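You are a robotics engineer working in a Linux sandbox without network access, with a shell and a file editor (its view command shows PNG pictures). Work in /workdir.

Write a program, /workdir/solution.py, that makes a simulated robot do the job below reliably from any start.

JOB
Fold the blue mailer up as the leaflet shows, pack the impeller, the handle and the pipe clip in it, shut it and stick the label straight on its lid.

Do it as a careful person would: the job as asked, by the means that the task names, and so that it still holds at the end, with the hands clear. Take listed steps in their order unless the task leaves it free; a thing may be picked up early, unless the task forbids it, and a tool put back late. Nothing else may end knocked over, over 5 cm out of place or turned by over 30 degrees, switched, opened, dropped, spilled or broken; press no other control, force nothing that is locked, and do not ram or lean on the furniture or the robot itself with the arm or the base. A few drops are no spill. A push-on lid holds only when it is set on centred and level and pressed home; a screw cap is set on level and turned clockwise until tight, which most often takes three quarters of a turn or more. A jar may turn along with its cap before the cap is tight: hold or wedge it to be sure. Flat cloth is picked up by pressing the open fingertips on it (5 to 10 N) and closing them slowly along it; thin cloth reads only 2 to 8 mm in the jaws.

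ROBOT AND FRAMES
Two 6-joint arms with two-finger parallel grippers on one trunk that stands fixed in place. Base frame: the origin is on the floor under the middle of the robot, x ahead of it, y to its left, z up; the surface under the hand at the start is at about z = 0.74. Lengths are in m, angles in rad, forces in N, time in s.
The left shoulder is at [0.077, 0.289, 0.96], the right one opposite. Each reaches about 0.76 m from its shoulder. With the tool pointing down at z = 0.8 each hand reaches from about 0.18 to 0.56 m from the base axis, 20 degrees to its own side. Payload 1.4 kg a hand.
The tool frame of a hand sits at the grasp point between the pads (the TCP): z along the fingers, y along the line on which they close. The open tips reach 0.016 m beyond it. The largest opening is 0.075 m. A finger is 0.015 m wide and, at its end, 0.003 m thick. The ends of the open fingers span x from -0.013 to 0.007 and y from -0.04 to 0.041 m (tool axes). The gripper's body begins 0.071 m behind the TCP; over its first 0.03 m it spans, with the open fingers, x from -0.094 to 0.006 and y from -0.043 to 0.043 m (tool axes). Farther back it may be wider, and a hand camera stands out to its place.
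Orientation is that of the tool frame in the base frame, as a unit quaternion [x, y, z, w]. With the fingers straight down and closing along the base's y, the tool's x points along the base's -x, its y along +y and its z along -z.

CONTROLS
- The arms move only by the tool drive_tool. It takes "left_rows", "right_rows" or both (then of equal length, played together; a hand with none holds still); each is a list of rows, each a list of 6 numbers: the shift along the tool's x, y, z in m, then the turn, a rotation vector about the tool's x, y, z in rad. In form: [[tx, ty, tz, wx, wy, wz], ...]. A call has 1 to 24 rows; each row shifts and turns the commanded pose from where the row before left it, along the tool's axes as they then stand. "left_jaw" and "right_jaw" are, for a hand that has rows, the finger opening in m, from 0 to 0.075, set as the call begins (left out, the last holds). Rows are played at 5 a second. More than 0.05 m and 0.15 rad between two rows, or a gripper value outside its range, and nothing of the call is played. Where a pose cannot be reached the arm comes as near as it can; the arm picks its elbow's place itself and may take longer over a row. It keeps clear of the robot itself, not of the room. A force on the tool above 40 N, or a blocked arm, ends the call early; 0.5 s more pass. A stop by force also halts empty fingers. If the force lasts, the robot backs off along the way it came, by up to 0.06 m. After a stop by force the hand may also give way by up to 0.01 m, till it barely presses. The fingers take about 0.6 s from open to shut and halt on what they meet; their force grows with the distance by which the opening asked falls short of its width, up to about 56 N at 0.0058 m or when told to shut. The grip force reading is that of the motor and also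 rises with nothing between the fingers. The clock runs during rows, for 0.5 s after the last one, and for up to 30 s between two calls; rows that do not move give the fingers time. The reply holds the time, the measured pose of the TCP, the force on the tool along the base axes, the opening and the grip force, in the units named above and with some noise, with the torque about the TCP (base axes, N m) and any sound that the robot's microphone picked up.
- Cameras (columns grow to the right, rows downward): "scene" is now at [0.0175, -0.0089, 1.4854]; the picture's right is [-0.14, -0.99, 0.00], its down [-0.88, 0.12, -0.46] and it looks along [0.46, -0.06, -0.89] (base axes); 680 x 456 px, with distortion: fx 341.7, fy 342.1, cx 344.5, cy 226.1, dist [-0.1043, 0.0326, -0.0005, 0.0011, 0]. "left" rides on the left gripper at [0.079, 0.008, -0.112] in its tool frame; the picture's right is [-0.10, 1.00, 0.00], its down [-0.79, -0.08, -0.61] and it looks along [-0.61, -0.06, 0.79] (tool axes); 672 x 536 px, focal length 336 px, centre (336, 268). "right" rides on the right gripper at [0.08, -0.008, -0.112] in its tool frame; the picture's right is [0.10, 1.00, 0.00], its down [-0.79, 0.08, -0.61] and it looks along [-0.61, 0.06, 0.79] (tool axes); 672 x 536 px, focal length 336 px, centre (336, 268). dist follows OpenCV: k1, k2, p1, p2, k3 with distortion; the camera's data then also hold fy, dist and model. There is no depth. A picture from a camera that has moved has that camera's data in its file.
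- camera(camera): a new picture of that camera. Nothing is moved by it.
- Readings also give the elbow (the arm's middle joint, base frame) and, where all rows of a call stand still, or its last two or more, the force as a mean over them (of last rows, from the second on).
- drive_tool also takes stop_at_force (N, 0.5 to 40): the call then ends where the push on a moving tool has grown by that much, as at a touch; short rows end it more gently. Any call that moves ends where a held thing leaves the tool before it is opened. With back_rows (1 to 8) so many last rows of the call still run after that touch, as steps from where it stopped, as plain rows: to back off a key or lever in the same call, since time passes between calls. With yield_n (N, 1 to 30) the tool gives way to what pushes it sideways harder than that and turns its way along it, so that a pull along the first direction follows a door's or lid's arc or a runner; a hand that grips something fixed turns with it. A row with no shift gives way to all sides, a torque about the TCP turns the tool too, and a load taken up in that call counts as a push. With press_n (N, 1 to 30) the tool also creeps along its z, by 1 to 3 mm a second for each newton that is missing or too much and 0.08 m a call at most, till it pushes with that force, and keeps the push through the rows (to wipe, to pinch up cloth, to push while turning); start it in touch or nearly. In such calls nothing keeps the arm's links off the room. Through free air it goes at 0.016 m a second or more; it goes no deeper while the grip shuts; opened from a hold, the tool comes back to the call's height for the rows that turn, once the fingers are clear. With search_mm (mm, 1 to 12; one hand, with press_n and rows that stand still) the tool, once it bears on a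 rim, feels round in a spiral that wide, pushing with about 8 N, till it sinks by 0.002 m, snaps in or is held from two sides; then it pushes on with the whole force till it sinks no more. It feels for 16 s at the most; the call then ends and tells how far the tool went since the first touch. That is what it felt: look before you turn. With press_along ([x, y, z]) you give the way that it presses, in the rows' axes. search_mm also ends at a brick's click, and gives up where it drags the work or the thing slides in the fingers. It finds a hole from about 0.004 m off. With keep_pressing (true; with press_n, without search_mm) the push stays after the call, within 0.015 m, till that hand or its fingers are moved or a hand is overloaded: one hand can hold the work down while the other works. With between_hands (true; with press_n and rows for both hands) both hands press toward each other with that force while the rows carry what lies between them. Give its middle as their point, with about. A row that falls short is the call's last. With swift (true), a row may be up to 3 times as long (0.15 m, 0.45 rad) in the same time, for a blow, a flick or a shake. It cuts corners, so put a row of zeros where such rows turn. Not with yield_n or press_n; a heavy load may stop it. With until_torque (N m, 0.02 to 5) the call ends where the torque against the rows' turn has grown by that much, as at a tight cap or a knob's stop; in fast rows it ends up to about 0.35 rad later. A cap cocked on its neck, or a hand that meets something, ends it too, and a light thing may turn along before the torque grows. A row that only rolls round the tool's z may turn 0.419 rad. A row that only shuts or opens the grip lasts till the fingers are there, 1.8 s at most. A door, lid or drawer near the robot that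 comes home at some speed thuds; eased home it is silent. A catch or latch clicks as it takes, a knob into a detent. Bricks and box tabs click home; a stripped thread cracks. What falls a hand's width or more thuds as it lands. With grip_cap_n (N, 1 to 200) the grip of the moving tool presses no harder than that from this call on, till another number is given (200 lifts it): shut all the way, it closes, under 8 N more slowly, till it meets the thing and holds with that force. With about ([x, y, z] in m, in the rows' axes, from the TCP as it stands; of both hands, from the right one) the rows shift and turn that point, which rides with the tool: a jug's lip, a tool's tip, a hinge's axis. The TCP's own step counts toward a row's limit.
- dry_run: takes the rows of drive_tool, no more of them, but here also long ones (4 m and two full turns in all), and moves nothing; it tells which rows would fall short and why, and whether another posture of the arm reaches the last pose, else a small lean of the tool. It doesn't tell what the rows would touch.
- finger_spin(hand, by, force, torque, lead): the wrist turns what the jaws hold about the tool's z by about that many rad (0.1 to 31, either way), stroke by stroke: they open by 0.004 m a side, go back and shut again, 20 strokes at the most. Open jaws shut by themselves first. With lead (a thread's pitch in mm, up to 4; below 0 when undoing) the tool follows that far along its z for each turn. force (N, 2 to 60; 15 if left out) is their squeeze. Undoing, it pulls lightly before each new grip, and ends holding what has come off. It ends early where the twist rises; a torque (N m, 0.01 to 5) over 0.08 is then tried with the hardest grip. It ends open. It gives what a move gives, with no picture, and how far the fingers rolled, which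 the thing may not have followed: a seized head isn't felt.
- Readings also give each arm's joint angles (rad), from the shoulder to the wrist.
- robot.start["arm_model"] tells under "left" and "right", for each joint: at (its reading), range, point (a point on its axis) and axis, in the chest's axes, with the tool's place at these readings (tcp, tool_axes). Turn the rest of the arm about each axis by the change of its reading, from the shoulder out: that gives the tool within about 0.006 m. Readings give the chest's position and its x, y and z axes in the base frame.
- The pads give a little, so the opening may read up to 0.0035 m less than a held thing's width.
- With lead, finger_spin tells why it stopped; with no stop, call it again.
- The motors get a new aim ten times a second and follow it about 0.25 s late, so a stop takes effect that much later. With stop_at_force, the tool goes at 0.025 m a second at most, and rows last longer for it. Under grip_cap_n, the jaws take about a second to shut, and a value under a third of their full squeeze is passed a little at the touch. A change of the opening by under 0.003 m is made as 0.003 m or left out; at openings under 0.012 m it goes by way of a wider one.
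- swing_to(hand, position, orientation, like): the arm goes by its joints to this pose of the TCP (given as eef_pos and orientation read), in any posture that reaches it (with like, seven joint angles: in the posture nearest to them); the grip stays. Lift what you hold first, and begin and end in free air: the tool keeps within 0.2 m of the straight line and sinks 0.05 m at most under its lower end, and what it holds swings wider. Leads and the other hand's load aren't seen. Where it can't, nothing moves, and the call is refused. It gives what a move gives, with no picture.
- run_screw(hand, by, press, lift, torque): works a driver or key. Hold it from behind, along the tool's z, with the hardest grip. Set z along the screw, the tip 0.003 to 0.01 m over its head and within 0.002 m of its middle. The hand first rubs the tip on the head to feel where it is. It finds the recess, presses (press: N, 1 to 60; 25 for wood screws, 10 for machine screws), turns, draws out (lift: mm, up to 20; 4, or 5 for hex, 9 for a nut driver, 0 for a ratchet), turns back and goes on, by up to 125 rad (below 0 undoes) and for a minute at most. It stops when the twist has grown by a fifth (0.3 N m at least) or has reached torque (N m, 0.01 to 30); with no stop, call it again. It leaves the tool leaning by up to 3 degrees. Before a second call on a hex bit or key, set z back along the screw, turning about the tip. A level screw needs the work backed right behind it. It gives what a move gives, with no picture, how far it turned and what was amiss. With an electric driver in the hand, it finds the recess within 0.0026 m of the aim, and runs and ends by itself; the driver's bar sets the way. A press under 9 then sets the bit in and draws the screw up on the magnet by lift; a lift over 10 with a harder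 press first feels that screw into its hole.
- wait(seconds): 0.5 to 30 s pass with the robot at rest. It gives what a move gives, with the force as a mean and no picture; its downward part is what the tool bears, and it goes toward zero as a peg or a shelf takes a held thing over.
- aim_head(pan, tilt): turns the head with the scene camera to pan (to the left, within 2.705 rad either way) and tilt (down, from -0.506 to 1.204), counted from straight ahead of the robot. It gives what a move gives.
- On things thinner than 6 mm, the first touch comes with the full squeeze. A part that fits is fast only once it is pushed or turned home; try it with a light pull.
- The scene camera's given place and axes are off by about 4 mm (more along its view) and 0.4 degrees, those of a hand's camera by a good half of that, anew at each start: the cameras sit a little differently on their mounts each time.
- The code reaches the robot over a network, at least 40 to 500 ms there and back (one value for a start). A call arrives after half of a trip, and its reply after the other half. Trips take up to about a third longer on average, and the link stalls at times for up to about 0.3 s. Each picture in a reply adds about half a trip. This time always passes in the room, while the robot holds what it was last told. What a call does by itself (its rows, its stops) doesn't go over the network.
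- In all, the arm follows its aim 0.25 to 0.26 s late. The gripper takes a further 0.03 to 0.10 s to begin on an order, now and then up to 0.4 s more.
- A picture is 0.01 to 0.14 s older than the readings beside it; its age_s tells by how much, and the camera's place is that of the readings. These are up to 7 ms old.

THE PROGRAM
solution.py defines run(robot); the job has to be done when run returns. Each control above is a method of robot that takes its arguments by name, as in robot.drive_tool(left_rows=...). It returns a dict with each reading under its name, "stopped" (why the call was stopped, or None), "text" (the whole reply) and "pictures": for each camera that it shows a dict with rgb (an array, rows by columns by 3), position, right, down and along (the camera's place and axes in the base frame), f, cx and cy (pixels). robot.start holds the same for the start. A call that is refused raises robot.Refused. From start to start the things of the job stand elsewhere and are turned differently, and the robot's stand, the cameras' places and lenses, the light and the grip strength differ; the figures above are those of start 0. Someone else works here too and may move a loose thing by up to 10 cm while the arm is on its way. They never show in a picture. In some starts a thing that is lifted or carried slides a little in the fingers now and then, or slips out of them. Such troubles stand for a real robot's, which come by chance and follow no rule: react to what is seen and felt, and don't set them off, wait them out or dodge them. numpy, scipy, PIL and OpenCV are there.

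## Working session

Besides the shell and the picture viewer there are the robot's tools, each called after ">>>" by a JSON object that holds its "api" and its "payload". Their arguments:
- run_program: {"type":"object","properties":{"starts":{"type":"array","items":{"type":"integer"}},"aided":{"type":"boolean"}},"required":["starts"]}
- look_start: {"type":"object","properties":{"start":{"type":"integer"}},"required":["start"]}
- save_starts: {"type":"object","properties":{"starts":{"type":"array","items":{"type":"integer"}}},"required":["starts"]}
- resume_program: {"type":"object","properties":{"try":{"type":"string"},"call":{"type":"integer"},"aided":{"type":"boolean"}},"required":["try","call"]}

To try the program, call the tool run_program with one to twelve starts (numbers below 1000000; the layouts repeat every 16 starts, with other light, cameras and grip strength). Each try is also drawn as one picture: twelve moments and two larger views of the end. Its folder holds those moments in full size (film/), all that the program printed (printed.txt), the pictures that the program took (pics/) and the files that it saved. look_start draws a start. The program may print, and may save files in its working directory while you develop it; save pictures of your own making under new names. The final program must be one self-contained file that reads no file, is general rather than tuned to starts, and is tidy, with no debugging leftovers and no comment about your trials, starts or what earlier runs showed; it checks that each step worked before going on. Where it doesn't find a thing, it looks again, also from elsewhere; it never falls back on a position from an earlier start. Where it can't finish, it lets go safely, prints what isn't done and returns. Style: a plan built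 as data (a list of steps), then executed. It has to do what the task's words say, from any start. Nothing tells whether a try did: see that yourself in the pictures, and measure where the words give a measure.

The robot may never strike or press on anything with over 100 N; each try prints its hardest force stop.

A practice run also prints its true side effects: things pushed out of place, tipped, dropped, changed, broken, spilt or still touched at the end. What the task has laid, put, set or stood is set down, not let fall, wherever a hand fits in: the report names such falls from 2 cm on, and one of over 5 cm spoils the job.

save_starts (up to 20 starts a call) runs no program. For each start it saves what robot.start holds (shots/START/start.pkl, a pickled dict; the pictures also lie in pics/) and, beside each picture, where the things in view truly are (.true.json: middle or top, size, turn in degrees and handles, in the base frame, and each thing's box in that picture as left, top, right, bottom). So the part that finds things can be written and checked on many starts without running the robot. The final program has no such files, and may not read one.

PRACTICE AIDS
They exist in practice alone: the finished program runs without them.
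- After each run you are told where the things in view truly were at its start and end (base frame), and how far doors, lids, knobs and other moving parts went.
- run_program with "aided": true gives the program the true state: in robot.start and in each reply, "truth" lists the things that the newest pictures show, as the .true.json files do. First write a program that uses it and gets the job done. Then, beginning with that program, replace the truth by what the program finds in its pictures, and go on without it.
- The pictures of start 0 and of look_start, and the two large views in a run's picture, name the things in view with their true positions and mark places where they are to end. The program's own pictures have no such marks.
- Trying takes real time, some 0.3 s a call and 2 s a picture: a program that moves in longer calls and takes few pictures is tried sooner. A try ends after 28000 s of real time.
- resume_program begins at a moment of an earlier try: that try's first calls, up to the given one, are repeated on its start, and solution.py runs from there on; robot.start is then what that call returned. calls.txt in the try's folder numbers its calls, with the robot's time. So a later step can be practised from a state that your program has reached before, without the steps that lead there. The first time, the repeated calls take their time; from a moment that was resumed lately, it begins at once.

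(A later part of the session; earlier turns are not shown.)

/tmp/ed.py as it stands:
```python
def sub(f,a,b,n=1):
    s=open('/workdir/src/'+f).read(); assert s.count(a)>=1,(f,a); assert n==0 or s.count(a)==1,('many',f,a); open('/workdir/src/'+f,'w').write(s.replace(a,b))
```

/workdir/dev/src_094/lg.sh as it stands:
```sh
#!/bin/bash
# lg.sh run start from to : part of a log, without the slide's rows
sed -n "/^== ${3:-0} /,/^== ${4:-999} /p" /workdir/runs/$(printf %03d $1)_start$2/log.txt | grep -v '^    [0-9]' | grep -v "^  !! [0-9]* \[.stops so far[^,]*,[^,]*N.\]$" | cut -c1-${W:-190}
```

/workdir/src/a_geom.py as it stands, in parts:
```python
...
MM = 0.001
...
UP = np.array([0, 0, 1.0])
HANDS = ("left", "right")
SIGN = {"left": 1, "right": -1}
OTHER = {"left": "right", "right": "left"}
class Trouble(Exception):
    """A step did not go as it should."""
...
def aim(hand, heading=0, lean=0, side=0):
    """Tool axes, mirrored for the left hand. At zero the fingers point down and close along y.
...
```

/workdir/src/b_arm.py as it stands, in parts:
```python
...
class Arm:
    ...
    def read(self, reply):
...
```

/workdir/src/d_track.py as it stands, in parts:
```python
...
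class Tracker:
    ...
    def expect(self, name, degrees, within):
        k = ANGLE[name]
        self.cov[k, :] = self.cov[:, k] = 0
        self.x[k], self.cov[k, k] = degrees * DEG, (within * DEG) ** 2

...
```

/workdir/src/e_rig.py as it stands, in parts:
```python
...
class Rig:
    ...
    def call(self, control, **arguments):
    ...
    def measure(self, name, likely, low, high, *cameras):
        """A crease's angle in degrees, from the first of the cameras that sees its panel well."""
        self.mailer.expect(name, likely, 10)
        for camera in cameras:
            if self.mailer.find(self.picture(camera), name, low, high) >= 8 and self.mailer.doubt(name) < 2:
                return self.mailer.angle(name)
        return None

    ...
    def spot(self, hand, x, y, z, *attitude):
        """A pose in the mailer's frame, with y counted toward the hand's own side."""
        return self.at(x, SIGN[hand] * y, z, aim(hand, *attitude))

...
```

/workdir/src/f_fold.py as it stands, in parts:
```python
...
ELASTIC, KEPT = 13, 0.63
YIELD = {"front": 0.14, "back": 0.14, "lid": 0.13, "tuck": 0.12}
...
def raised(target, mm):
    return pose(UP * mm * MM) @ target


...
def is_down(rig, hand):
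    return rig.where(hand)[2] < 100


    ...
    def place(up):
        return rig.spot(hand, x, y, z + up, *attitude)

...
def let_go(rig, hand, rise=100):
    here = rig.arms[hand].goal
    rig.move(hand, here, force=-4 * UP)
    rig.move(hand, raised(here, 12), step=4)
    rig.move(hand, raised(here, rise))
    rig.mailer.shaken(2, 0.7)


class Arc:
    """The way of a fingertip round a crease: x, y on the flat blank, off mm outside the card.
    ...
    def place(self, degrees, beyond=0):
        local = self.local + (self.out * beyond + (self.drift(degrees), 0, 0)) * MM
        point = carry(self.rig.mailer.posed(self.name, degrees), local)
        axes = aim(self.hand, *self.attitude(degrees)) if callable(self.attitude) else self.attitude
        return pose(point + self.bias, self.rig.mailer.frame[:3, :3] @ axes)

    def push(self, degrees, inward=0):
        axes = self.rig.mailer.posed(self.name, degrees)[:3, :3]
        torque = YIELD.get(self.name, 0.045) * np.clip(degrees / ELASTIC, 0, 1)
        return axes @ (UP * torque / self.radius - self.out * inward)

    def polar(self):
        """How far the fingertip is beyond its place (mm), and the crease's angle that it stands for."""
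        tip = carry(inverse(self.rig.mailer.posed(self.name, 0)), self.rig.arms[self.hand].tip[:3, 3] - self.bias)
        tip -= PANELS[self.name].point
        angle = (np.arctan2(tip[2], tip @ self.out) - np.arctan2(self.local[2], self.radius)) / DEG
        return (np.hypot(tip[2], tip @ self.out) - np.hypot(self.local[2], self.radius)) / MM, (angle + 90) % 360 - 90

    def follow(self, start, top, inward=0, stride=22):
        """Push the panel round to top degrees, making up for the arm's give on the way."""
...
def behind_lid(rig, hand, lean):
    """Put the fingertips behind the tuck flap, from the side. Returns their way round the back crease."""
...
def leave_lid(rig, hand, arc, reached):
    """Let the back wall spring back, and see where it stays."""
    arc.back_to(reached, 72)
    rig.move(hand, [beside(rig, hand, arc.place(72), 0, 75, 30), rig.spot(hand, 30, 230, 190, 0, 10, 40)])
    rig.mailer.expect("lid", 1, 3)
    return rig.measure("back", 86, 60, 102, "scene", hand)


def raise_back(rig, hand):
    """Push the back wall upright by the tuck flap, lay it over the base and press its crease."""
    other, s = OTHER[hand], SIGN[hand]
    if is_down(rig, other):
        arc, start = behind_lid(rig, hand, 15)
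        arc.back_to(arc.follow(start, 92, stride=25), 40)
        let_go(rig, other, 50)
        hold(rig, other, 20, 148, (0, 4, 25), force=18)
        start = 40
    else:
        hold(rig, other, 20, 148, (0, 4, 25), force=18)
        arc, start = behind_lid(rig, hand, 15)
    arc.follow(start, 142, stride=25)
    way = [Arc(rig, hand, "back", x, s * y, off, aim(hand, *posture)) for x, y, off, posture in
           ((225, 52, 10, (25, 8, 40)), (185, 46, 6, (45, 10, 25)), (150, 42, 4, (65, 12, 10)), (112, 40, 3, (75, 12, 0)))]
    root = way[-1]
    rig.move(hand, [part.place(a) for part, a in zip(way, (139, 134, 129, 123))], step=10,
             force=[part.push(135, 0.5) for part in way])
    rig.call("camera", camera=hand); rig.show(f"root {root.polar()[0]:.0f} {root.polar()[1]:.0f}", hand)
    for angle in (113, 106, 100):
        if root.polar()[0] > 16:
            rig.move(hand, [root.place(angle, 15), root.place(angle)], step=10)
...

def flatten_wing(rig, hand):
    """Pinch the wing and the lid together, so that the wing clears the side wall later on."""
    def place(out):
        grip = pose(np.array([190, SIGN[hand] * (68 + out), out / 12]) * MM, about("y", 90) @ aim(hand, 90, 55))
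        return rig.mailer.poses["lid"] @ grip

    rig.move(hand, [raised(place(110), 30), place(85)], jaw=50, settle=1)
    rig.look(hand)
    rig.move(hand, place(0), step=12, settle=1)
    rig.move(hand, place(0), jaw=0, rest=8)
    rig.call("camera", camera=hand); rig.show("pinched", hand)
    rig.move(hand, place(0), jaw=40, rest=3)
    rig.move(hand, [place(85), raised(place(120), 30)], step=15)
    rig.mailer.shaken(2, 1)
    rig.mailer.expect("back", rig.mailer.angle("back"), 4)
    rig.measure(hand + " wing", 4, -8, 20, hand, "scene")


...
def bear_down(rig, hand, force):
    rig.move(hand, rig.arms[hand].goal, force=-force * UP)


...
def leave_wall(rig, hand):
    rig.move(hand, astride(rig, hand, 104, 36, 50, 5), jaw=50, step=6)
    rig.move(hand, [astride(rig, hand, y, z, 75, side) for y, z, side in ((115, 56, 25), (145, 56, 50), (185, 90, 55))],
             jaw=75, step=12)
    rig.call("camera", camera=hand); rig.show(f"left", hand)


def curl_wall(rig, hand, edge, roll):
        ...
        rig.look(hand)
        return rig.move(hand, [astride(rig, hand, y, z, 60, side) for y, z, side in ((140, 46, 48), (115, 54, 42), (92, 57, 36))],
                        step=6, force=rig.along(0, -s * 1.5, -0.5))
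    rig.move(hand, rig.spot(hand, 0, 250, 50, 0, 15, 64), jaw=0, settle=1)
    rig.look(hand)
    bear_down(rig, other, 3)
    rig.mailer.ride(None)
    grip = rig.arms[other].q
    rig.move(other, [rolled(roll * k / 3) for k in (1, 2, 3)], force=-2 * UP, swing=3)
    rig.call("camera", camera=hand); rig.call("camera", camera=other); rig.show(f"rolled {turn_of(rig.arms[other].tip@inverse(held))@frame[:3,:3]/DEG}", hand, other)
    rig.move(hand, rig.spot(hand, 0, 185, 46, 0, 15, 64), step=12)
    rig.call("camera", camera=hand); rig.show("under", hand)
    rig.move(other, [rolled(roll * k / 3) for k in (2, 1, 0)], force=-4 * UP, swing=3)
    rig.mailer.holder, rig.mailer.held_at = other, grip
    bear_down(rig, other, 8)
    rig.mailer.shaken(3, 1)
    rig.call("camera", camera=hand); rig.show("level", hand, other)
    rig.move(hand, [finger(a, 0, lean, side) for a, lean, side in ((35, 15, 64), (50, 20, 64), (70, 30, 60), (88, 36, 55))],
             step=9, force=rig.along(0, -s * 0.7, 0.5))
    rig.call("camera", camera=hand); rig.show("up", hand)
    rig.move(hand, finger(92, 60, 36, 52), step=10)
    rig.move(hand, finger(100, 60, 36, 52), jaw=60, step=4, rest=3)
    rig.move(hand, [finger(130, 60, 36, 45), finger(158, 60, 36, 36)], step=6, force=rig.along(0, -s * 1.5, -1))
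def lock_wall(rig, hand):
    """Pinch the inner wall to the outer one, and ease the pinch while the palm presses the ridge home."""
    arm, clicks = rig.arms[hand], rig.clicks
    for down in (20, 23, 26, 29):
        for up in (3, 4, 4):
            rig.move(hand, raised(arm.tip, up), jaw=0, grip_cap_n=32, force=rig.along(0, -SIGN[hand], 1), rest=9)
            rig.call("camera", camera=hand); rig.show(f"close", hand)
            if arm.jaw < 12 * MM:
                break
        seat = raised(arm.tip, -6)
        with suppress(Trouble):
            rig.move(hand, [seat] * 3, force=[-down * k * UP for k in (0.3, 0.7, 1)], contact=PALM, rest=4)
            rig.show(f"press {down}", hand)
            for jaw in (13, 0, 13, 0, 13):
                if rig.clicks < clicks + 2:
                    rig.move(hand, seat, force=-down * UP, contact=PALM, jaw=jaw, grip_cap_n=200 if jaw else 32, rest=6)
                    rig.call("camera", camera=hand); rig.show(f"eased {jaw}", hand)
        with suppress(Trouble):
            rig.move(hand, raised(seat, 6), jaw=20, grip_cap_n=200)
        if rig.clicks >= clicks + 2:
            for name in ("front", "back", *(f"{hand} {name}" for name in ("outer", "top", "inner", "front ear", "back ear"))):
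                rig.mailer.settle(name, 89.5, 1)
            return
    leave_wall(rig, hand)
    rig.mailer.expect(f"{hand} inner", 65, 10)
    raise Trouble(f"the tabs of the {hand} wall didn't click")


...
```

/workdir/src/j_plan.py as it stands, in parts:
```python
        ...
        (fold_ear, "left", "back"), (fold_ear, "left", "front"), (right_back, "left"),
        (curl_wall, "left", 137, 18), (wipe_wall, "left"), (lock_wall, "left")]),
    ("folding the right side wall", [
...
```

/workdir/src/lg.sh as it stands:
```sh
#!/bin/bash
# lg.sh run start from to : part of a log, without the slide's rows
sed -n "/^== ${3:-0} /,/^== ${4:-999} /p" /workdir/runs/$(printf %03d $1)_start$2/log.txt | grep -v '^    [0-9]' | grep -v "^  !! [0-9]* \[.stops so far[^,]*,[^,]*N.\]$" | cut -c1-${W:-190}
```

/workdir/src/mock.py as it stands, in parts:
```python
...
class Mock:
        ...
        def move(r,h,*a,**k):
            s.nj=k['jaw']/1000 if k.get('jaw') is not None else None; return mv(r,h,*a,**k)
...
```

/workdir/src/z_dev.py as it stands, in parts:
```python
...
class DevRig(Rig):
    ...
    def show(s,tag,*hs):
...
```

```bash
cd /workdir/src; W=170 ./lg.sh 103 140 13 21 | head -70; cat /tmp/ck.py
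```

```text
== 13 hold_front right @286 t=583
  check 0 0 2403 2403 0.98 #290 
  look289 right 83/155 jump 1 agree 0.99
held #297 r:[-56.4 -26.5  34. ] F[-2 -1  9] j2.2/56 box(418,66,-2) e(7,7,1) back=67 front=84
== 14 right_back left @297 t=597
  arc 103 now 103 b-0 shift[-0.6 -0.   0.2] #306 l:[ 26.2  59.1 201.1] F[-1 -1 -3] j0.0/40 back=102 lid=1
  measure back likely 86 -> 83.9+-1.0 true 82.8 #309 back=83
== 15 fold_ear left back @309 t=624
  arc 148 now 149 b-1 shift[-4.5 -1.4 -1.1] #323 l:[35.9 57.4 26.2] F[-3  1  3] j0.0/40 back=69 lbe=137
  measure back likely 72 -> 69.0+-0.6 true 69.4 #329 lbe=81
  measure left back ear likely 86 -> 81.4+-0.5 true 81.4 #330 
== 16 fold_ear left front @330 t=667
  arc 148 now 151 b-1 shift[ 0.4 -0.   0.9] #343 l:[-36.9  56.9  37.7] F[-1  1  1] j0.0/40 box(420,64,-3) e(6,9,1) lfe=149
  measure left front ear likely 87 -> 90.2+-0.9 true 88.7 #348 lfe=89
== 17 right_back left @348 t=707
  arc 103 now 102 b2 shift[-0.3  2.9 -4.2] #357 l:[ 29.4  58.1 203.6] F[ 0 -1 -2] j0.0/40 box(420,64,-3,t1) e(6,9,1) back=92 front=86 lid=10
  measure back likely 86 -> 83.5+-1.0 true 83.1 #360 box(420,64,-3) e(7,8,1) back=83 lid=1
== 18 curl_wall left 137 18 @360 t=734
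up #369 l:[ -3.7  94.9 120.5] F[ 3  1 -2] j0.0/41 box(424,73,-3,t6) e(5,13,3) back=76 front=84 lo=6
== 19 wipe_wall left @372 t=759
wipe 57 48 [ 8.3 -0.1  3. ] #373 l:[-17.9  57.6  62.6] F[ 0  1 -3] j48.1/0 box(425,73,-2,t5) e(4,12,2) lfe=96
wipe 56 38 [11.4 -0.1  6.2] #374 l:[-9.1 57.7 55.3] F[-2  1  1] j38.1/0 
wipe 50 34 [12.7 -0.1  8.3] #375 l:[-2.3 55.9 47.1] F[-4  2  0] j34.1/0 lfe=99
wipe 40 32 [13.3 -0.1 10.2] #376 l:[ 6.6 59.9 36.7] F[-1  1  3] j31.1/1 lfe=94
wipe 28 30 [12.6 -0.1 11. ] #377 l:[18.  63.  26.7] F[0 0 3] j31.1/1 lfe=92
wipe 20 30 [12.2 -0.1 10.3] #378 l:[23.6 63.  21.1] F[0 0 2] j31.1/0 lbe=78 lfe=89
wipe 19 30 [11.5 -0.1  9.6] #379 l:[24.1 65.  20.2] F[-1  0  1] j31.1/0 
== 20 lock_wall left @379 t=770 l-res [-10.2   9.2   1.2 -26.6  58.2 -17.8]
close #380 l:[22.9 71.4 17.5] F[2 4 0] j0.0/11 box(421,70,-2,t3) e(6,10,2) lfe=95 lo=3
press 20 #381 l:[20.4 76.3  7.2] F[ 0  2 22] j0.0/10 box(419,69,-3,t2) e(7,9,1) front=87 lfe=93
eased 13 #382 l:[20.9 71.2  7.5] F[ 0  0 21] j12.9/0 lbe=76
eased 0 #383 l:[21.3 76.9  7.5] F[-1  2 21] j0.0/50 box(419,69,-4,t2) e(7,9,2) 
eased 13 #384 l:[21.6 71.8  7.8] F[ 0  0 21] j12.9/0 box(419,69,-4,t1) e(7,9,2) 
eased 0 #385 l:[20.5 75.8  6.8] F[ 0  1 22] j0.4/4 lfe=95
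eased 13 #386 l:[22.3 71.8  8. ] F[-1  0 21] j13.3/0 lfe=92
close #388 l:[40.8 54.5 40.1] F[ 0  0 -1] j0.0/26 box(420,70,-3,t1) e(6,9,2) front=86 lbe=73 lfe=89
press 23 #389 l:[19.2 61.1  1.8] F[ 0  0 12] j0.0/25 lfe=65
eased 13 #390 l:[19.8 58.   2. ] F[ 1 -1 12] j12.9/0 box(420,71,-2,t1) e(6,9,1) lfe=58 lo=1
eased 0 #391 l:[19.3 62.1  1.7] F[-1  1 12] j0.3/3 box(420,71,-3,t1) e(6,8,2) lfe=62
eased 13 #392 l:[19.2 59.1  1.8] F[ 0  0 11] j13.2/0 box(420,71,-2,t1) e(6,9,1) lfe=57
eased 0 #393 l:[19.6 63.8  1.6] F[ 0  0 12] j0.0/43 lfe=64
eased 13 #394 l:[19.4 59.7  1.6] F[ 0  0 12] j12.9/0 lfe=56
close #396 l:[50.2 30.5 65.1] F[-1  1 -2] j0.0/36 lfe=72
press 26 #397 l:[-3.8 53.1  5.7] F[1 0 7] j0.0/36 
eased 13 #398 l:[-5.8 50.8  4. ] F[1 0 5] j12.9/0 lfe=45
eased 0 #399 l:[-5.8 54.9  3.3] F[1 0 5] j0.7/0 lfe=54
eased 13 #400 l:[-5.8 51.8  4. ] F[ 1 -1  5] j12.6/0 box(420,73,-2) e(6,8,1) lfe=43
eased 0 #401 l:[-5.9 56.6  3.4] F[ 1 -1  6] j0.0/1 lfe=54
eased 13 #402 l:[-6.1 53.1  3.8] F[ 1 -1  5] j12.9/0 lfe=39
close #404 l:[58.8  6.8 88.4] F[ 0  1 -2] j0.0/35 box(420,74,-2) e(6,7,1) lfe=64
press 29 #405 l:[-6.9 39.3  2.7] F[-1  0  7] j0.0/35 
eased 13 #406 l:[-7.5 35.3  3.4] F[0 0 7] j12.9/0 
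eased 0 #407 l:[-7.  41.1  2.5] F[2 0 8] j0.0/43 
eased 13 #408 l:[-7.1 37.6  3.3] F[1 0 6] j12.9/0 
eased 0 #409 l:[-7.2 43.1  2.5] F[1 0 7] j0.0/43 
eased 13 #410 l:[-7.2 39.6  3. ] F[-1  0  8] j12.9/0 
left #413 l:[  0.2 164.  126.2] F[ 0 -2 -2] j74.9/0 lbe=69
EXC 20 @413 the tabs of the left wall didn't click ['lock_wall']
Trouble in folding the left side wall: the tabs of the left wall didn't click.
stock front63/? back73/? lid2/? tuck3/1.1 lo6/0.1 lt-10/0.1 li-0/-0.1 lfe90/63.6 lbe81/68.6 lw9/10.4 ro6/? rt-0/? ri-1/? rfe1/? rbe-3/? rw-2/? #431 box(436,72,0) e(1,10,1
== 10 step_back @431 t=900
back #434 
== 11 move_on @434 t=903
== 12 raise_front right @434 t=903
== 13 hold_front right @434 t=903
held #444 r:[-56.  -21.9  46.9] F[-3 -2 13] j2.5/56 box(437,74,0) e(5,9,1) front=82
== 14 right_back left @444 t=919
  arc 103 now 102 b4 shift[-1.1  0.8 -6.8] #452 l:[ 29.7  58.5 206.3] F[ 2  0 -1] j0.0/40 box(437,75,0,t1) e(5,8,1) back=93 lid=10
  measure back likely 86 -> 81.2+-1.0 true 83.1 #455 box(437,75,0) e(5,8,1) back=83 lid=1
== 15 fold_ear left back @455 t=944
import sys,glob,pickle,re,os
run=sys.argv[1]; steps=[int(x) for x in sys.argv[2].split(',')]; names=sys.argv[3].split(',')
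TN={'front':'front wall','back':'back wall','lid':'lid','tuck':'tuck flap'}
for s in('left','right'): TN.update({s[0]+'o':f'{s} outer wall',s[0]+'t':f'{s} wall top',s[0]+'i':f'{s} inner wall',s[0]+'fe':f'{s} front ear',s[0]+'be':f'{s} back ear',s[0]+'w':f'{s} lid wing'})
for d in sorted(glob.glob(f'/workdir/runs/{int(run):03d}_start*'),key=lambda d:int(d.split('start')[1])):
    out=[];seen=set()
    for f in sorted(glob.glob(d+'/ck*.pkl'),key=lambda f:int(re.findall(r'\d+',f)[-1])):
        k,st=pickle.load(open(f,'rb'))
        for w in steps:
            if k>=w and w not in seen:
                seen.add(w); T=st['rig']['truth']
                out.append(f"[{k}] "+' '.join(f"{n}{T.get('blue mailer '+TN[n],{}).get('now',-99):.0f}" for n in names))
    print(d.split('start')[1].rjust(2),' | '.join(out))
```

```bash
cd /workdir/src; for s in 137 141; do echo "#### $s"; grep -n "" ../runs/103_start$s/log.txt | sed -n '/== 19 wipe_wall left @4/,/== 24 /p' | cut -d: -f2- | cut -c1-170| head -40; done; for s in 139 146; do echo "### $s"; W=170 ./lg.sh 103 $s 18 23; done
```

```text
#### 137
== 19 wipe_wall left @407 t=969
wipe 57 48 [ 8.6 -0.2  6.4] #408 l:[-18.5  64.9  56.8] F[ 2  3 -2] j48.0/1 box(423,90,-1) e(7,-1,-0) lbe=90 lfe=90 li=70 lo=90 lw=5
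wipe 56 38 [18.  -0.4 12.8] #409 l:[-19.6  66.7  50. ] F[-3  4  3] j38.2/1 li=82 lt=49
wipe 50 34 [20.  -0.6 18.5] #410 l:[-16.4  67.8  41.1] F[-5  5  2] j33.5/1 li=94 lt=52
wipe 40 32 [20.  -0.9 20. ] #411 l:[-6.4 68.3 34.6] F[-2  3  3] j32.4/1 box(424,89,-2) e(7,-0,0) li=97 lt=55
wipe 28 30 [20. -1. 20.] #412 l:[10.2 71.6 27.5] F[-1  1  3] j29.6/1 box(425,88,-2) e(6,0,0) li=100 lt=58
wipe 20 30 [20.  -1.  18.7] #413 l:[21.  71.9 22.2] F[-1  1  3] j29.6/1 
wipe 19 30 [19.9 -1.  17.2] #414 l:[23.2 72.5 21.5] F[-1  0  3] j29.6/1 li=102
== 20 lock_wall left @414 t=983 l-res [-13.9  -8.7  -8.  -69.8  39.2 -10.4]
close #415 l:[23.7 78.2 21.3] F[2 5 2] j8.8/31 box(425,87,-3) e(6,0,1) li=118 lt=62
press 20 #416 l:[19.9 81.4 15.2] F[-4  1 26] j8.6/30 
eased 13 #417 l:[19.9 80.3 14.9] F[-6 -1 25] j12.7/0 li=110 lt=67
eased 0 #418 l:[20.2 81.6 14.4] F[-6  0 28] j8.9/29 back=82 lt=70
eased 13 #419 l:[20.2 80.4 14.2] F[-5 -1 27] j12.7/0 
eased 0 #420 l:[20.4 81.5 14.6] F[-5  1 26] j8.8/33 
eased 13 #421 l:[20.4 80.4 14.7] F[-4 -1 26] j12.7/0 
close #423 l:[22.1 79.  20.4] F[3 0 1] j8.6/33 li=115 lt=65
press 23 #424 l:[15.8 82.  11. ] F[-5  0 29] j8.6/32 
eased 13 #425 l:[15.8 80.4 10.4] F[-5  0 28] j12.7/1 li=107 lt=70
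eased 0 #426 l:[15.8 81.7 10.2] F[-5  0 29] j8.6/36 li=109
eased 13 #427 l:[14.8 80.6  9.9] F[-4 -1 29] j12.5/0 
eased 0 #428 l:[15.7 81.8 10.2] F[-4  1 28] j8.6/34 
  !! 429 ['heard: click, click']
eased 13 #429 l:[15.1 80.8  9. ] F[-4  0 27] j12.5/0 li=98 lt=81
== 21 hold_wall left @430 t=1023
wall held #432 l:[14.6 78.9 21.9] F[5 3 5] j9.4/15 box(425,87,-3,t5) e(6,0,1) back=88 front=90 lt=83
== 22 let_front_go right @432 t=1026 l-res [ 21.1 -24.2   9.6 -56.7  13.7  14.7]
== 23 make_way @436 t=1032 l-res [ 13.5 -22.7   5.5 -54.7  11.8  10.7]
carried #439 l:[12.8 82.2 19.3] F[-1 -2 18] j9.2/14 box(397,207,-1,t5) e(8,3,-0) 
== 24 fold_ear right back @439 t=1039 l-res [ -3.2  13.   -3.1 -52.4   1.8  -4.6]
#### 141
== 19 wipe_wall left @480 t=992
wipe 57 48 [7.2 0.4 6.8] #481 l:[-16.1  68.3  56.2] F[ 2  3 -2] j48.5/1 box(450,70,2) e(-3,3,1) lbe=90 lfe=90 lo=90
wipe 56 38 [15.5  0.8 13.4] #482 l:[-17.8  71.9  49.5] F[-3  5  2] j36.6/2 li=79 lt=50
wipe 50 34 [20.   1.2 18.8] #483 l:[-14.8  72.4  41.7] F[-5  5  3] j33.8/1 li=88 lt=54
wipe 40 32 [20.   1.5 20. ] #484 l:[-3.6 73.7 34.7] F[-4  5  2] j31.1/2 box(451,69,2) e(-3,3,1) li=94 lt=58
wipe 28 30 [20.   1.6 20. ] #485 l:[12.9 74.8 27.6] F[-1  0  4] j29.9/2 box(452,68,1) e(-3,3,1) li=96 lt=60
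wipe 20 30 [19.9  1.6 19.3] #486 l:[23.1 75.1 21.1] F[-2  1  3] j29.9/1 lbe=92
wipe 19 30 [19.3  1.5 18.2] #487 l:[24.  75.6 20.9] F[-2  0  3] j29.9/2 
== 20 lock_wall left @487 t=1005 l-res [-12.2 -15.   -7.9 -69.6  34.5 -17.6]
close #488 l:[24.3 82.8 20.1] F[0 5 3] j9.0/35 lbe=90 li=116 lt=64
press 20 #489 l:[19.5 86.4 10.6] F[-7  3 27] j8.7/35 
eased 13 #490 l:[19.4 86.4 10.1] F[-3  1 26] j13.1/1 li=110 lt=69
eased 0 #491 l:[19.5 86.2  9.9] F[-5  4 26] j9.2/36 lt=71
eased 13 #492 l:[19.9 85.7  9.9] F[-3  1 25] j13.1/1 
eased 0 #493 l:[19.5 85.6  9.8] F[-5  2 26] j9.2/37 
  !! 494 ['heard: click, click']
eased 13 #494 l:[20.2 85.9  9.3] F[-3  0 23] j13.1/0 li=99 lt=80
== 21 hold_wall left @495 t=1022 l-res [ -5.5 -47.5 -14.5   4.8  -5.5 -13.1]
wall held #497 l:[16.6 84.2 18.6] F[4 0 6] j9.2/17 box(452,66,0,t5) e(-3,5,2) back=87 front=90 li=98 lt=83
== 22 let_front_go right @497 t=1026
== 23 make_way @501 t=1030
carried #504 l:[16.7 87.5 18.5] F[ 0 -1 16] j9.2/17 box(414,192,-1,t5) e(-5,5,1) 
== 24 fold_ear right back @504 t=1037
### 139
== 18 curl_wall left 137 18 @343 t=778
up #352 l:[ -4.4  95.6 118.6] F[ 2  2 -2] j0.0/39 box(429,67,-1) e(-2,1,0) lbe=88 li=5 lo=83 lt=6
== 19 wipe_wall left @355 t=805
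wipe 57 48 [-1.9  0.  -4.8] #356 l:[-0.7 62.2 75.5] F[1 2 0] j48.5/0 lbe=92 lfe=93 li=22 lo=90 lt=56
wipe 56 38 [-3.8  0.1 -8.1] #357 l:[-0.7 63.1 66.1] F[-4  4  5] j38.5/1 lbe=95 lfe=99 li=30 lt=70
  !! 358 ['stopped in row 6 (left hand): the held thing left the tool; the commanded pose is now the measured one']
wipe 50 34 [-3.9  0.1 -8. ] #360 l:[ 0.  63.1 50.5] F[-4  5  5] j34.0/2 lfe=91 li=58 lt=76
wipe 40 32 [-0.5  0.  -4.4] #361 l:[ 2.1 64.7 33.9] F[0 3 4] j31.2/2 li=77
wipe 28 30 [ 6.  -0.1  0.3] #362 l:[ 6.  66.5 20.3] F[-1  1  4] j30.2/1 lbe=89 lfe=89 li=86 lo=89 lt=74
wipe 20 30 [10.  -0.2  1.7] #363 l:[14.3 68.  17.6] F[-9  2  8] j30.2/1 box(431,66,-1) e(-3,1,-0) lbe=91
wipe 19 30 [11.8 -0.3  2.5] #364 l:[17.1 67.3 17.7] F[-8  3  6] j30.2/1 box(434,64,-2) e(-4,2,0) 
== 20 lock_wall left @364 t=823 l-res [-15.8  18.6 -27.  -46.9  16.7 -14.1]
close #365 l:[16.9 74.  19.4] F[ 0  4 -5] j8.5/37 li=111 lt=69
press 20 #366 l:[14.3 76.4 14. ] F[-6  4 25] j8.8/38 
eased 13 #367 l:[14.5 74.9 13.8] F[-5  3 24] j13.0/1 li=108
eased 0 #368 l:[14.5 76.3 13.9] F[-7  4 23] j8.8/37 li=110
eased 13 #369 l:[14.6 75.4 13.9] F[-5  2 23] j13.0/1 
eased 0 #370 l:[14.6 76.9 13.9] F[-6  2 23] j9.0/34 lt=71
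eased 13 #371 l:[14.8 75.4 14.1] F[-4  2 24] j13.0/0 
close #373 l:[16.6 75.3 23.8] F[ 0  4 -2] j9.0/37 li=112 lt=68
press 23 #374 l:[12.7 77.3 17.3] F[-4  4 22] j9.0/37 
eased 13 #375 l:[10.2 77.5 11.6] F[ 0  0 18] j13.0/0 back=83 li=100 lt=80
  !! 376 ['heard: click, click']
eased 0 #376 l:[ 9.8 77.5 11.4] F[-1  3 18] j9.2/34 lt=82
== 21 hold_wall left @377 t=854
wall held #379 l:[10.2 77.2 26.1] F[5 2 2] j9.0/33 box(433,65,-1,t5) e(-3,1,-1) back=88 front=90
== 22 let_front_go right @379 t=858
== 23 make_way @383 t=863
### 146
== 18 curl_wall left 137 18 @365 t=735
up #374 l:[ -2.6  93.7 122. ] F[ 3  2 -1] j0.0/41 box(418,72,-2) e(6,3,1) back=81 lbe=88 lfe=88 li=6 lo=82 lt=6
== 19 wipe_wall left @377 t=758
wipe 57 48 [ 2.3 -0.1 -3.8] #378 l:[-7.9 60.2 73.9] F[1 3 0] j48.4/0 lbe=90 lfe=91 li=14 lo=90 lt=64
wipe 56 38 [ 3.6 -0.1 -3.5] #379 l:[-6.1 61.9 60.2] F[-4  4  5] j38.6/2 li=42 lt=68
  !! 380 ['stopped in row 5 (left hand): the held thing left the tool; the commanded pose is now the measured one']
wipe 50 34 [ 5.5 -0.1 -1. ] #382 l:[-3.5 62.  46.4] F[-4  3  3] j34.0/2 li=64 lt=75
wipe 40 32 [ 9.3 -0.2  1.8] #383 l:[ 1.4 64.  35.3] F[-1  1  4] j31.2/1 back=83 li=72 lt=79
wipe 28 30 [12.1 -0.3  5.1] #384 l:[12.1 67.1 22.4] F[-2  1  4] j28.6/2 li=78 lt=82
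wipe 20 30 [14.  -0.3  6.9] #385 l:[19.8 67.9 17. ] F[-2  0  3] j28.4/2 
wipe 19 30 [15.8 -0.4  8.2] #386 l:[20.1 67.5 16.9] F[-4  2  2] j28.4/0 lt=84
== 20 lock_wall left @386 t=773
close #387 l:[18.2 74.  22.7] F[ 4  2 -6] j8.5/39 box(417,72,-2,t3) e(7,3,1) front=88 li=106 lt=75
press 20 #388 l:[16.8 77.6 15.4] F[ 0  0 23] j8.7/34 box(418,72,-2,t1) e(6,3,1) front=86
  !! 389 ['heard: click, click']
eased 13 #389 l:[16.1 76.5 13.3] F[-2  0 21] j12.7/0 box(418,72,-2) e(6,3,1) back=86 li=90 lt=89
== 21 hold_wall left @390 t=782
wall held #392 l:[16.4 76.6 34.3] F[ 6  1 -1] j9.0/36 box(417,73,-1,t3) e(7,2,-0) front=88
== 22 let_front_go right @392 t=784
== 23 make_way @396 t=789
```

```bash
cd /workdir/src; cat c_model.py; python3 /tmp/ck.py 103 9,14,15,18,19,20,21 back,front
```

```text
# ---------------------------------------------------------------- the mailer

CARD = 3 * MM
LID_TOP = 69.5


def die_line():
    """Each panel of the flat blank: parent, a point and the axis of its crease, outline.

    Millimetres; x runs from the front wall to the lid, y to the left. The outline begins with the
    crease to the parent."""
    panels = {
        "base": (None, None, None, [(-56.5, -88.4), (56.5, -88.4), (56.5, 88.4), (-56.5, 88.4)]),
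        "front": ("base", (-56.5, 0), (0, 1), [(-56.5, -85), (-56.5, 85), (-124, 85), (-124, -85)]),
        "back": ("base", (56.5, 0), (0, -1), [(56.5, 85), (56.5, -85), (124.5, -85), (124.5, 85)]),
        "lid": ("back", (124.5, 0), (0, -1), [(124.5, 77.5), (124.5, -77.5), (234.3, -77.5), (234.3, 77.5)]),
        "tuck": ("lid", (234.3, 0), (0, -1), [(234.3, 72.6), (234.3, -72.6), (276, -72.6), (290, -66.7),
                                              (295.8, -52.6), (295.8, 52.6), (290, 66.7), (276, 72.6)]),
    }
    ear = [(60, 85), (121, 85), (121, 111), (106, 137), (60, 137)]
    sided = {
        "outer": ("base", [(-58, 88.4), (58, 88.4), (58, 156.5), (-58, 156.5)]),
        "top": ("{} outer", [(-54, 156.5), (54, 156.5), (54, 163.2), (-54, 163.2)]),
        "inner": ("{} top", [(-53.7, 163.2), (53.7, 163.2), (51, 228.5), (-51, 228.5)]),
        "front ear": ("front", [(-x, y) for x, y in ear]),
        "back ear": ("back", ear),
        "wing": ("lid", [(126, 77.5), (226.6, 77.5), (207, 135.7), (172, 135.7), (153, 122), (137, 102)]),
    }
    for side, s in SIGN.items():
        for name, (parent, outline) in sided.items():
            panels[f"{side} {name}"] = (parent.format(side), (0, s * outline[0][1]), (s, 0),
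                                        [(x, s * y) for x, y in outline])
    return panels


class Panel:
    def __init__(self, name, parent, point, axis, outline):
        self.name, self.parent = name, parent
        if parent:
            self.point, self.axis = np.r_[point, 0] * MM, np.r_[axis, 0.0]
        self.corners = np.c_[outline, np.zeros(len(outline))] * MM
        sides = np.roll(self.corners, -1, 0) - self.corners
        self.normals = np.cross(sides, (0, 0, 1)) / np.linalg.norm(sides, axis=1)[:, None]
        self.normals *= np.sign((self.corners[0] - self.corners.mean(0)) @ self.normals[0])
        self.reach = (self.normals * self.corners).sum(1)
        rim = []
        for k, (corner, side) in enumerate(zip(self.corners, sides)):
            n = max(1, int(np.linalg.norm(side) / 0.004))
            rim += [(*(corner + side * (i + 0.5) / n), *self.normals[k]) for i in range(n)]
        self.rim = np.array(rim)


PANELS = {name: Panel(name, *data) for name, data in die_line().items()}
CREASES = list(PANELS)[1:]


def rim_points():
    """Points along all outlines: place, outward normal, panel, whether the card is cut there."""
    rim = np.vstack([p.rim for p in PANELS.values()])
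    owner = np.concatenate([np.full(len(p.rim), k) for k, p in enumerate(PANELS.values())])
    beyond = rim[:, :3] + rim[:, 3:] * 0.5 * MM
    cut = ~np.any([(beyond @ p.normals.T < p.reach).all(1) for p in PANELS.values()], 0)
    keep = ~((rim[:, 0] < -0.12) & (np.abs(rim[:, 1]) < 0.013))
    keep &= ~((np.abs(rim[:, 1]) > 0.228) & (np.abs(np.abs(rim[:, 0]) - 0.029) < 0.012))
    return rim[keep, :3], rim[keep, 3:], owner[keep], cut[keep]


def hangs_on(name, crease):
    return name is not None and (name == crease or hangs_on(PANELS[name].parent, crease))


RIM, RIM_OUT, RIM_PANEL, RIM_CUT = rim_points()
RIM_MOVED = np.array([[hangs_on(name, crease) for crease in CREASES] for name in PANELS])[RIM_PANEL]


def panel_poses(frame, angles):
    poses = {"base": frame @ pose((0, 0, CARD / 2))}
    for name, angle in zip(CREASES, angles):
        panel = PANELS[name]
        poses[name] = poses[panel.parent] @ pivot(panel.point, panel.axis * angle)
    return poses


def first_hit(poses, eye, points):
    """Where the rays from the eye through the points first meet the card (1 is at the point)."""
    nearest = np.full(len(points), np.inf)
    for name, m in poses.items():
        panel, origin, rays = PANELS[name], (eye - m[:3, 3]) @ m[:3, :3], (points - eye) @ m[:3, :3]
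        t = (np.copysign(CARD / 2, origin[2]) - origin[2]) / (rays[:, 2] + 1e-12)
        inside = ((origin + t[:, None] * rays) @ panel.normals.T < panel.reach).all(1) & (t > 0)
        nearest = np.where(inside, np.minimum(nearest, t), nearest)
    return nearest


136 [9] back87 front0 | [14] back68 front84 | [15] back87 front84 | [18] back87 front84 | [19] back85 front85 | [20] back85 front85 | [21] back87 front86
137 [9] back80 front0 | [14] back61 front84 | [15] back80 front85 | [18] back81 front85 | [19] back80 front84 | [20] back81 front84 | [21] back87 front86
138 [9] back84 front0 | [14] back66 front84 | [15] back84 front84 | [18] back85 front85 | [19] back83 front84 | [20] back84 front84 | [21] back88 front86
139 [9] back81 front0 | [14] back62 front84 | [15] back81 front85 | [18] back81 front85 | [19] back80 front86 | [20] back82 front85 | [21] back88 front86
140 [9] back83 front-0 | [14] back67 front84 | [15] back83 front84 | [18] back83 front85 | [19] back76 front84 | [20] back76 front84
141 [9] back82 front0 | [14] back64 front84 | [15] back82 front84 | [18] back82 front85 | [19] back80 front85 | [20] back82 front84 | [21] back87 front86
142 [9] back85 front0 | [14] back66 front84 | [15] back85 front84 | [18] back86 front85 | [19] back83 front86 | [20] back85 front86 | [21] back88 front86
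143 [9] back90 front0 | [14] back74 front84 | [15] back90 front84 | [18] back90 front85 | [19] back85 front85 | [20] back85 front85 | [21] back87 front86
144 [9] back87 front0 | [14] back68 front84 | [15] back87 front84 | [18] back87 front85 | [19] back84 front85 | [20] back85 front85 | [21] back87 front86
145 [9] back84 front0 | [14] back65 front84 | [15] back84 front84 | [18] back85 front86 | [19] back83 front85 | [20] back85 front85 | [21] back87 front86
146 [9] back86 front0 | [14] back67 front85 | [15] back85 front85 | [18] back86 front85 | [19] back81 front85 | [20] back84 front85 | [21] back88 front86
147 [9] back84 front-0 | [14] back64 front84 | [15] back84 front85 | [18] back84 front86 | [19] back83 front86 | [20] back86 front86 | [21] back88 front86
```

```bash
cd /workdir/src; for s in 136 137 139 141 143 145; do echo "#### $s"; W=150 ./lg.sh 103 $s 8 9 | grep -E "press|measure|root|inward"; done
```

```text
#### 136
root 8 136 #222 l:[13.2 43.6 48.4] F[0 0 6] j0.0/44 back=137 lbe=-3 lid=2 rbe=-3
press 3.0 polar 141.3 #224 l:[ 8.2 42.5 44.6] F[ 3 -1  7] j0.0/44 back=142 lbe=-12 rbe=-12
press 5.0 polar 143.6 #225 l:[ 6.5 42.4 42.7] F[ 4 -1  7] j0.0/44 back=144 lbe=-16 rbe=-16
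press 6.3 polar 144.0 #226 l:[ 6.1 42.6 42.4] F[3 1 6] j0.0/44 
press 7.5 polar 145.3 #227 l:[ 4.9 43.  41.5] F[ 4 -1  6] j0.0/44 lbe=-19 rbe=-19
press 8.3 polar 146.1 #228 l:[ 4.2 43.4 40.9] F[2 1 6] j0.0/44 
press 8.9 polar 147.0 #229 l:[ 3.3 43.5 40.4] F[ 3 -1  7] j0.0/44 back=146 lbe=-22 rbe=-22
press 9.2 polar 148.1 #230 l:[ 2.4 43.5 39.3] F[ 4 -1  8] j0.0/45 lbe=-25 rbe=-25
  measure back likely 86 -> 86.5+-1.0 true 86.7 #234 back=87 rbe=-10
#### 137
root -1 136 #162 l:[19.  44.7 41.6] F[0 1 4] j0.0/39 back=129 lid=1
press 3.0 polar 144.7 #164 l:[18.3 40.1 31.7] F[3 1 5] j0.0/40 back=136 lbe=-2 rbe=-2
press 4.0 polar 147.1 #165 l:[17.1 40.2 30.1] F[4 0 6] j0.0/39 back=138 lbe=-4 rbe=-4
press 4.2 polar 147.8 #166 l:[16.5 40.5 29.8] F[3 1 6] j0.0/40 box(325,85,1) e(7,-3,-1) 
press 4.3 polar 147.9 #167 l:[16.5 40.5 29.7] F[3 0 6] j0.0/39 
press 4.3 polar 148.0 #168 l:[16.4 40.4 29.7] F[4 0 6] j0.0/39 
press 4.3 polar 148.3 #169 l:[16.2 40.4 29.6] F[3 0 7] j0.0/40 
press 4.2 polar 148.4 #170 l:[16.1 40.5 29.5] F[2 3 5] j0.0/39 lbe=-6 rbe=-6
  measure back likely 86 -> 80.1+-0.8 true 80.5 #174 back=80 rbe=-1
#### 139
root -2 132 #175 l:[22.7 39.4 43.5] F[1 1 3] j0.0/41 back=128 lid=1
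press 3.0 polar 140.7 #177 l:[18.9 37.9 35.9] F[ 6 -1  2] j0.0/41 back=136 lbe=-2 rbe=-2
press 5.2 polar 143.1 #178 l:[16.8 38.7 34.8] F[ 5 -1  2] j0.0/42 lbe=-4 rbe=-4
press 6.7 polar 144.3 #179 l:[15.6 38.8 34.4] F[5 0 3] j0.0/42 back=138
press 7.8 polar 145.6 #180 l:[14.2 39.  33.9] F[ 6 -2  3] j0.0/41 
press 8.5 polar 147.5 #181 l:[11.8 38.9 33.4] F[5 0 3] j0.0/41 box(326,28,1) e(-0,-4,-1) back=140 lbe=-7 rbe=-7
press 8.6 polar 147.7 #182 l:[11.7 39.1 33.3] F[ 6 -2  4] j0.0/42 box(325,28,1) e(1,-4,-1) 
press 8.7 polar 147.9 #183 l:[11.5 39.1 33.3] F[ 5 -1  4] j0.0/41 
  measure back likely 86 -> 81.9+-1.0 true 81.1 #187 box(324,28,1) e(0,-3,-0) back=81 rbe=-1
#### 141
root -2 134 #213 l:[21.5 41.5 41.9] F[2 0 2] j0.0/40 back=131 lid=1
press 3.0 polar 139.4 #215 l:[18.2 39.4 38.1] F[ 5 -1  3] j0.0/40 back=136 lbe=-2 rbe=-2
press 5.6 polar 141.6 #216 l:[16.  40.2 37.3] F[4 1 2] j0.0/40 
press 7.5 polar 144.0 #217 l:[13.8 40.5 36.2] F[5 0 4] j0.0/40 back=138 lbe=-5 rbe=-5
press 8.7 polar 145.4 #218 l:[12.5 40.5 35.5] F[ 5 -1  4] j0.0/40 
press 9.5 polar 146.7 #219 l:[11.1 40.4 35. ] F[5 1 5] j0.0/39 back=140 lbe=-8 rbe=-8
press 9.9 polar 147.4 #220 l:[10.4 40.4 34.6] F[ 5 -1  5] j0.0/39 
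press 10.0 polar 147.9 #221 l:[ 9.8 40.6 34.5] F[4 0 5] j0.0/40 
  measure back likely 86 -> 81.6+-1.0 true 81.8 #225 box(330,16,2) e(-2,0,0) back=82 rbe=-1
#### 143
root 15 139 #342 l:[ 6.2 45.9 51. ] F[-2  0  9] j0.0/44 back=138 lbe=-4 lid=2 rbe=-4
press 3.0 polar 146.7 #344 l:[-0.4 44.6 43.5] F[-2  1 14] j0.0/44 back=146 lbe=-20 rbe=-20
press 3.4 polar 148.9 #345 l:[-2.2 44.6 41.4] F[ 0  0 14] j0.0/45 back=148 lbe=-27 rbe=-27
press 3.1 polar 149.7 #346 l:[-2.6 44.6 40.4] F[-2  0 13] j0.0/45 lbe=-29 rbe=-29
press 2.6 polar 149.7 #347 l:[-2.4 44.8 40.4] F[-2  1 12] j0.0/45 lbe=-31 rbe=-31
press 2.1 polar 149.8 #348 l:[-2.4 44.8 40.1] F[-2  0 13] j0.0/45 
press 2.0 polar 150.1 #349 l:[-2.4 45.  39.8] F[-2  1 11] j0.0/44 back=150 lbe=-34 rbe=-34
press 2.0 polar 150.5 #350 l:[-2.6 45.1 39.3] F[-1  0 12] j0.0/45 lbe=-36 rbe=-36
  measure back likely 86 -> 90.0+-1.1 true 89.7 #354 back=90 rbe=-17
#### 145
root 11 139 #182 l:[ 8.6 44.7 48.1] F[-1  2  6] j0.0/40 back=136 lid=2 rbe=-2
press 3.0 polar 145.2 #184 l:[ 3.  44.5 43.1] F[ 2 -1  7] j0.0/40 back=141 lbe=-10 rbe=-10
press 3.8 polar 146.2 #185 l:[ 2.1 44.5 42.4] F[2 1 7] j0.0/41 lbe=-12 rbe=-12
press 4.4 polar 146.7 #186 l:[ 1.5 44.6 42. ] F[2 0 6] j0.0/41 
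press 4.8 polar 147.4 #187 l:[ 1.3 44.8 41.1] F[ 3 -1  8] j0.0/41 back=143 lbe=-15 rbe=-15
press 4.9 polar 147.6 #188 l:[ 1.1 44.8 41.1] F[1 0 7] j0.0/40 
press 5.1 polar 147.6 #189 l:[ 1.1 44.8 41.1] F[2 1 7] j0.0/40 
press 5.2 polar 147.7 #190 l:[ 1.  44.8 41. ] F[2 1 7] j0.0/41 
  measure back likely 86 -> 84.3+-0.8 true 84.4 #194 box(319,26,1) e(15,-1,-0) back=84 rbe=-5
```

```bash
cd /workdir/src; cat > /tmp/e1.py <<'EOF'
import sys; sys.path.insert(0,'/tmp')
from ed import sub
f='f_fold.py'
sub(f,'''def raise_back(rig, hand):
    """Push the back wall upright by the tuck flap, lay it over the base and press its crease."""
    other, s = OTHER[hand], SIGN[hand]
    if is_down(rig, other):''','''def press_back(rig, hand, arc, start, top):
    """Lay the back wall over the base and press near its crease. Returns the angle that it keeps."""
    arc.follow(start, 142, stride=25)
    way = [Arc(rig, hand, "back", x, SIGN[hand] * y, off, aim(hand, *posture)) for x, y, off, posture in
           ((225, 52, 10, (25, 8, 40)), (185, 46, 6, (45, 10, 25)), (150, 42, 4, (65, 12, 10)), (112, 40, 3, (75, 12, 0)))]
    root = way[-1]
    rig.move(hand, [part.place(a) for part, a in zip(way, (139, 134, 129, 123))], step=10,
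             force=[part.push(135, 0.5) for part in way])
    rig.call("camera", camera=hand); rig.show(f"root {root.polar()[0]:.0f} {root.polar()[1]:.0f}", hand)
    for angle in (113, 106, 100):
        if root.polar()[0] > 16:
            rig.move(hand, [root.place(angle, 15), root.place(angle)], step=10)
            rig.show(f"inward {angle} {root.polar()[0]:.0f}", hand)
    rig.move(hand, [root.place(a) for a in (127, 137)], step=5, force=root.push(135))
    press = 3
    for _ in range(7):
        rig.move(hand, root.place(top), step=3, force=press * root.push(top) * root.radius / YIELD["back"], rest=8)
        rig.show(f"press {press:.1f} polar {root.polar()[1]:.1f}", hand)
        press = np.clip(press + 0.3 * (top + 1 - root.polar()[1]), 1, 13)
    rig.move(hand, [part.place(125) for part in (*way[::-1], arc)], step=12)
    for side in HANDS:
        rig.mailer.expect(side + " back ear", -10, 6)
    return leave_lid(rig, hand, arc, 125)


def raise_back(rig, hand):
    """Push the back wall up by the tuck flap, and press its crease till it stays upright."""
    other, top = OTHER[hand], 149
    if is_down(rig, other):''')
s=open(f).read()
a=s.index('''    arc.follow(start, 142, stride=25)
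    way = [Arc(rig, hand, "back", x, s * y''')
b=s.index('def flatten_wing')
s=s[:a]+'''    kept = press_back(rig, hand, arc, start, top)
    for _ in range(2):
        if kept is not None and kept < 84:
            top = min(164, top + (87.5 - kept) / KEPT)
            kept = press_back(rig, hand, *behind_lid(rig, hand, 15), top)
    let_go(rig, other, 110)
    if kept is None or kept < 78:
        raise Trouble("the back wall doesn't stay upright")


'''+s[b:]
open(f,'w').write(s)
sub(f,'''for k in (1, 2, 3)], force=-2 * UP, swing=3)''','''for k in (1, 2, 3)], swing=3)''')
sub(f,'''rig.spot(hand, 0, 185, 46, 0, 15, 64), step=12)''','''rig.spot(hand, 0, 185, 42, 0, 15, 64), step=12)''')
sub(f,'''for k in (2, 1, 0)], force=-4 * UP, swing=3)
    rig.mailer.holder, rig.mailer.held_at = other, grip
    bear_down(rig, other, 8)''','''for k in (2, 1, 0)], force=np.outer((0, -2, -4), UP), swing=3)
    rig.mailer.holder, rig.mailer.held_at = other, grip
    for force in (15, 8):
        bear_down(rig, other, force)''')
sub(f,'''    for down in (20, 23, 26, 29):''','''    for down in (20, 22, 23, 24):''')
sub(f,'''        seat = raised(arm.tip, -6)
''','''        if arm.jaw < 4.5 * MM:
            leave_wall(rig, hand)
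            for name in ("top", "inner"):
                rig.mailer.expect(f"{hand} {name}", 3, 10)
            rig.measure(hand + " outer", 3, -5, 95, hand, "scene")
            raise Trouble(f"the {hand} wall isn't between the fingers")
        seat = raised(arm.tip, -6)
''')
sub('j_plan.py','(curl_wall, "left", 137, 18)','(curl_wall, "left", 215, 14)')
EOF
python3 /tmp/e1.py; sed -n '/^def raise_back/,/^def flatten/p' f_fold.py; time python3 mock.py 3 2>&1 | tail -30
```

```text
def raise_back(rig, hand):
    """Push the back wall up by the tuck flap, and press its crease till it stays upright."""
    other, top = OTHER[hand], 149
    if is_down(rig, other):
        arc, start = behind_lid(rig, hand, 15)
        arc.back_to(arc.follow(start, 92, stride=25), 40)
        let_go(rig, other, 50)
        hold(rig, other, 20, 148, (0, 4, 25), force=18)
        start = 40
    else:
        hold(rig, other, 20, 148, (0, 4, 25), force=18)
        arc, start = behind_lid(rig, hand, 15)
    kept = press_back(rig, hand, arc, start, top)
    for _ in range(2):
        if kept is not None and kept < 84:
            top = min(164, top + (87.5 - kept) / KEPT)
            kept = press_back(rig, hand, *behind_lid(rig, hand, 15), top)
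    let_go(rig, other, 110)
    if kept is None or kept < 78:
        raise Trouble("the back wall doesn't stay upright")


def flatten_wing(rig, hand):
real	0m3.735s
user	0m3.019s
sys	0m0.303s
```

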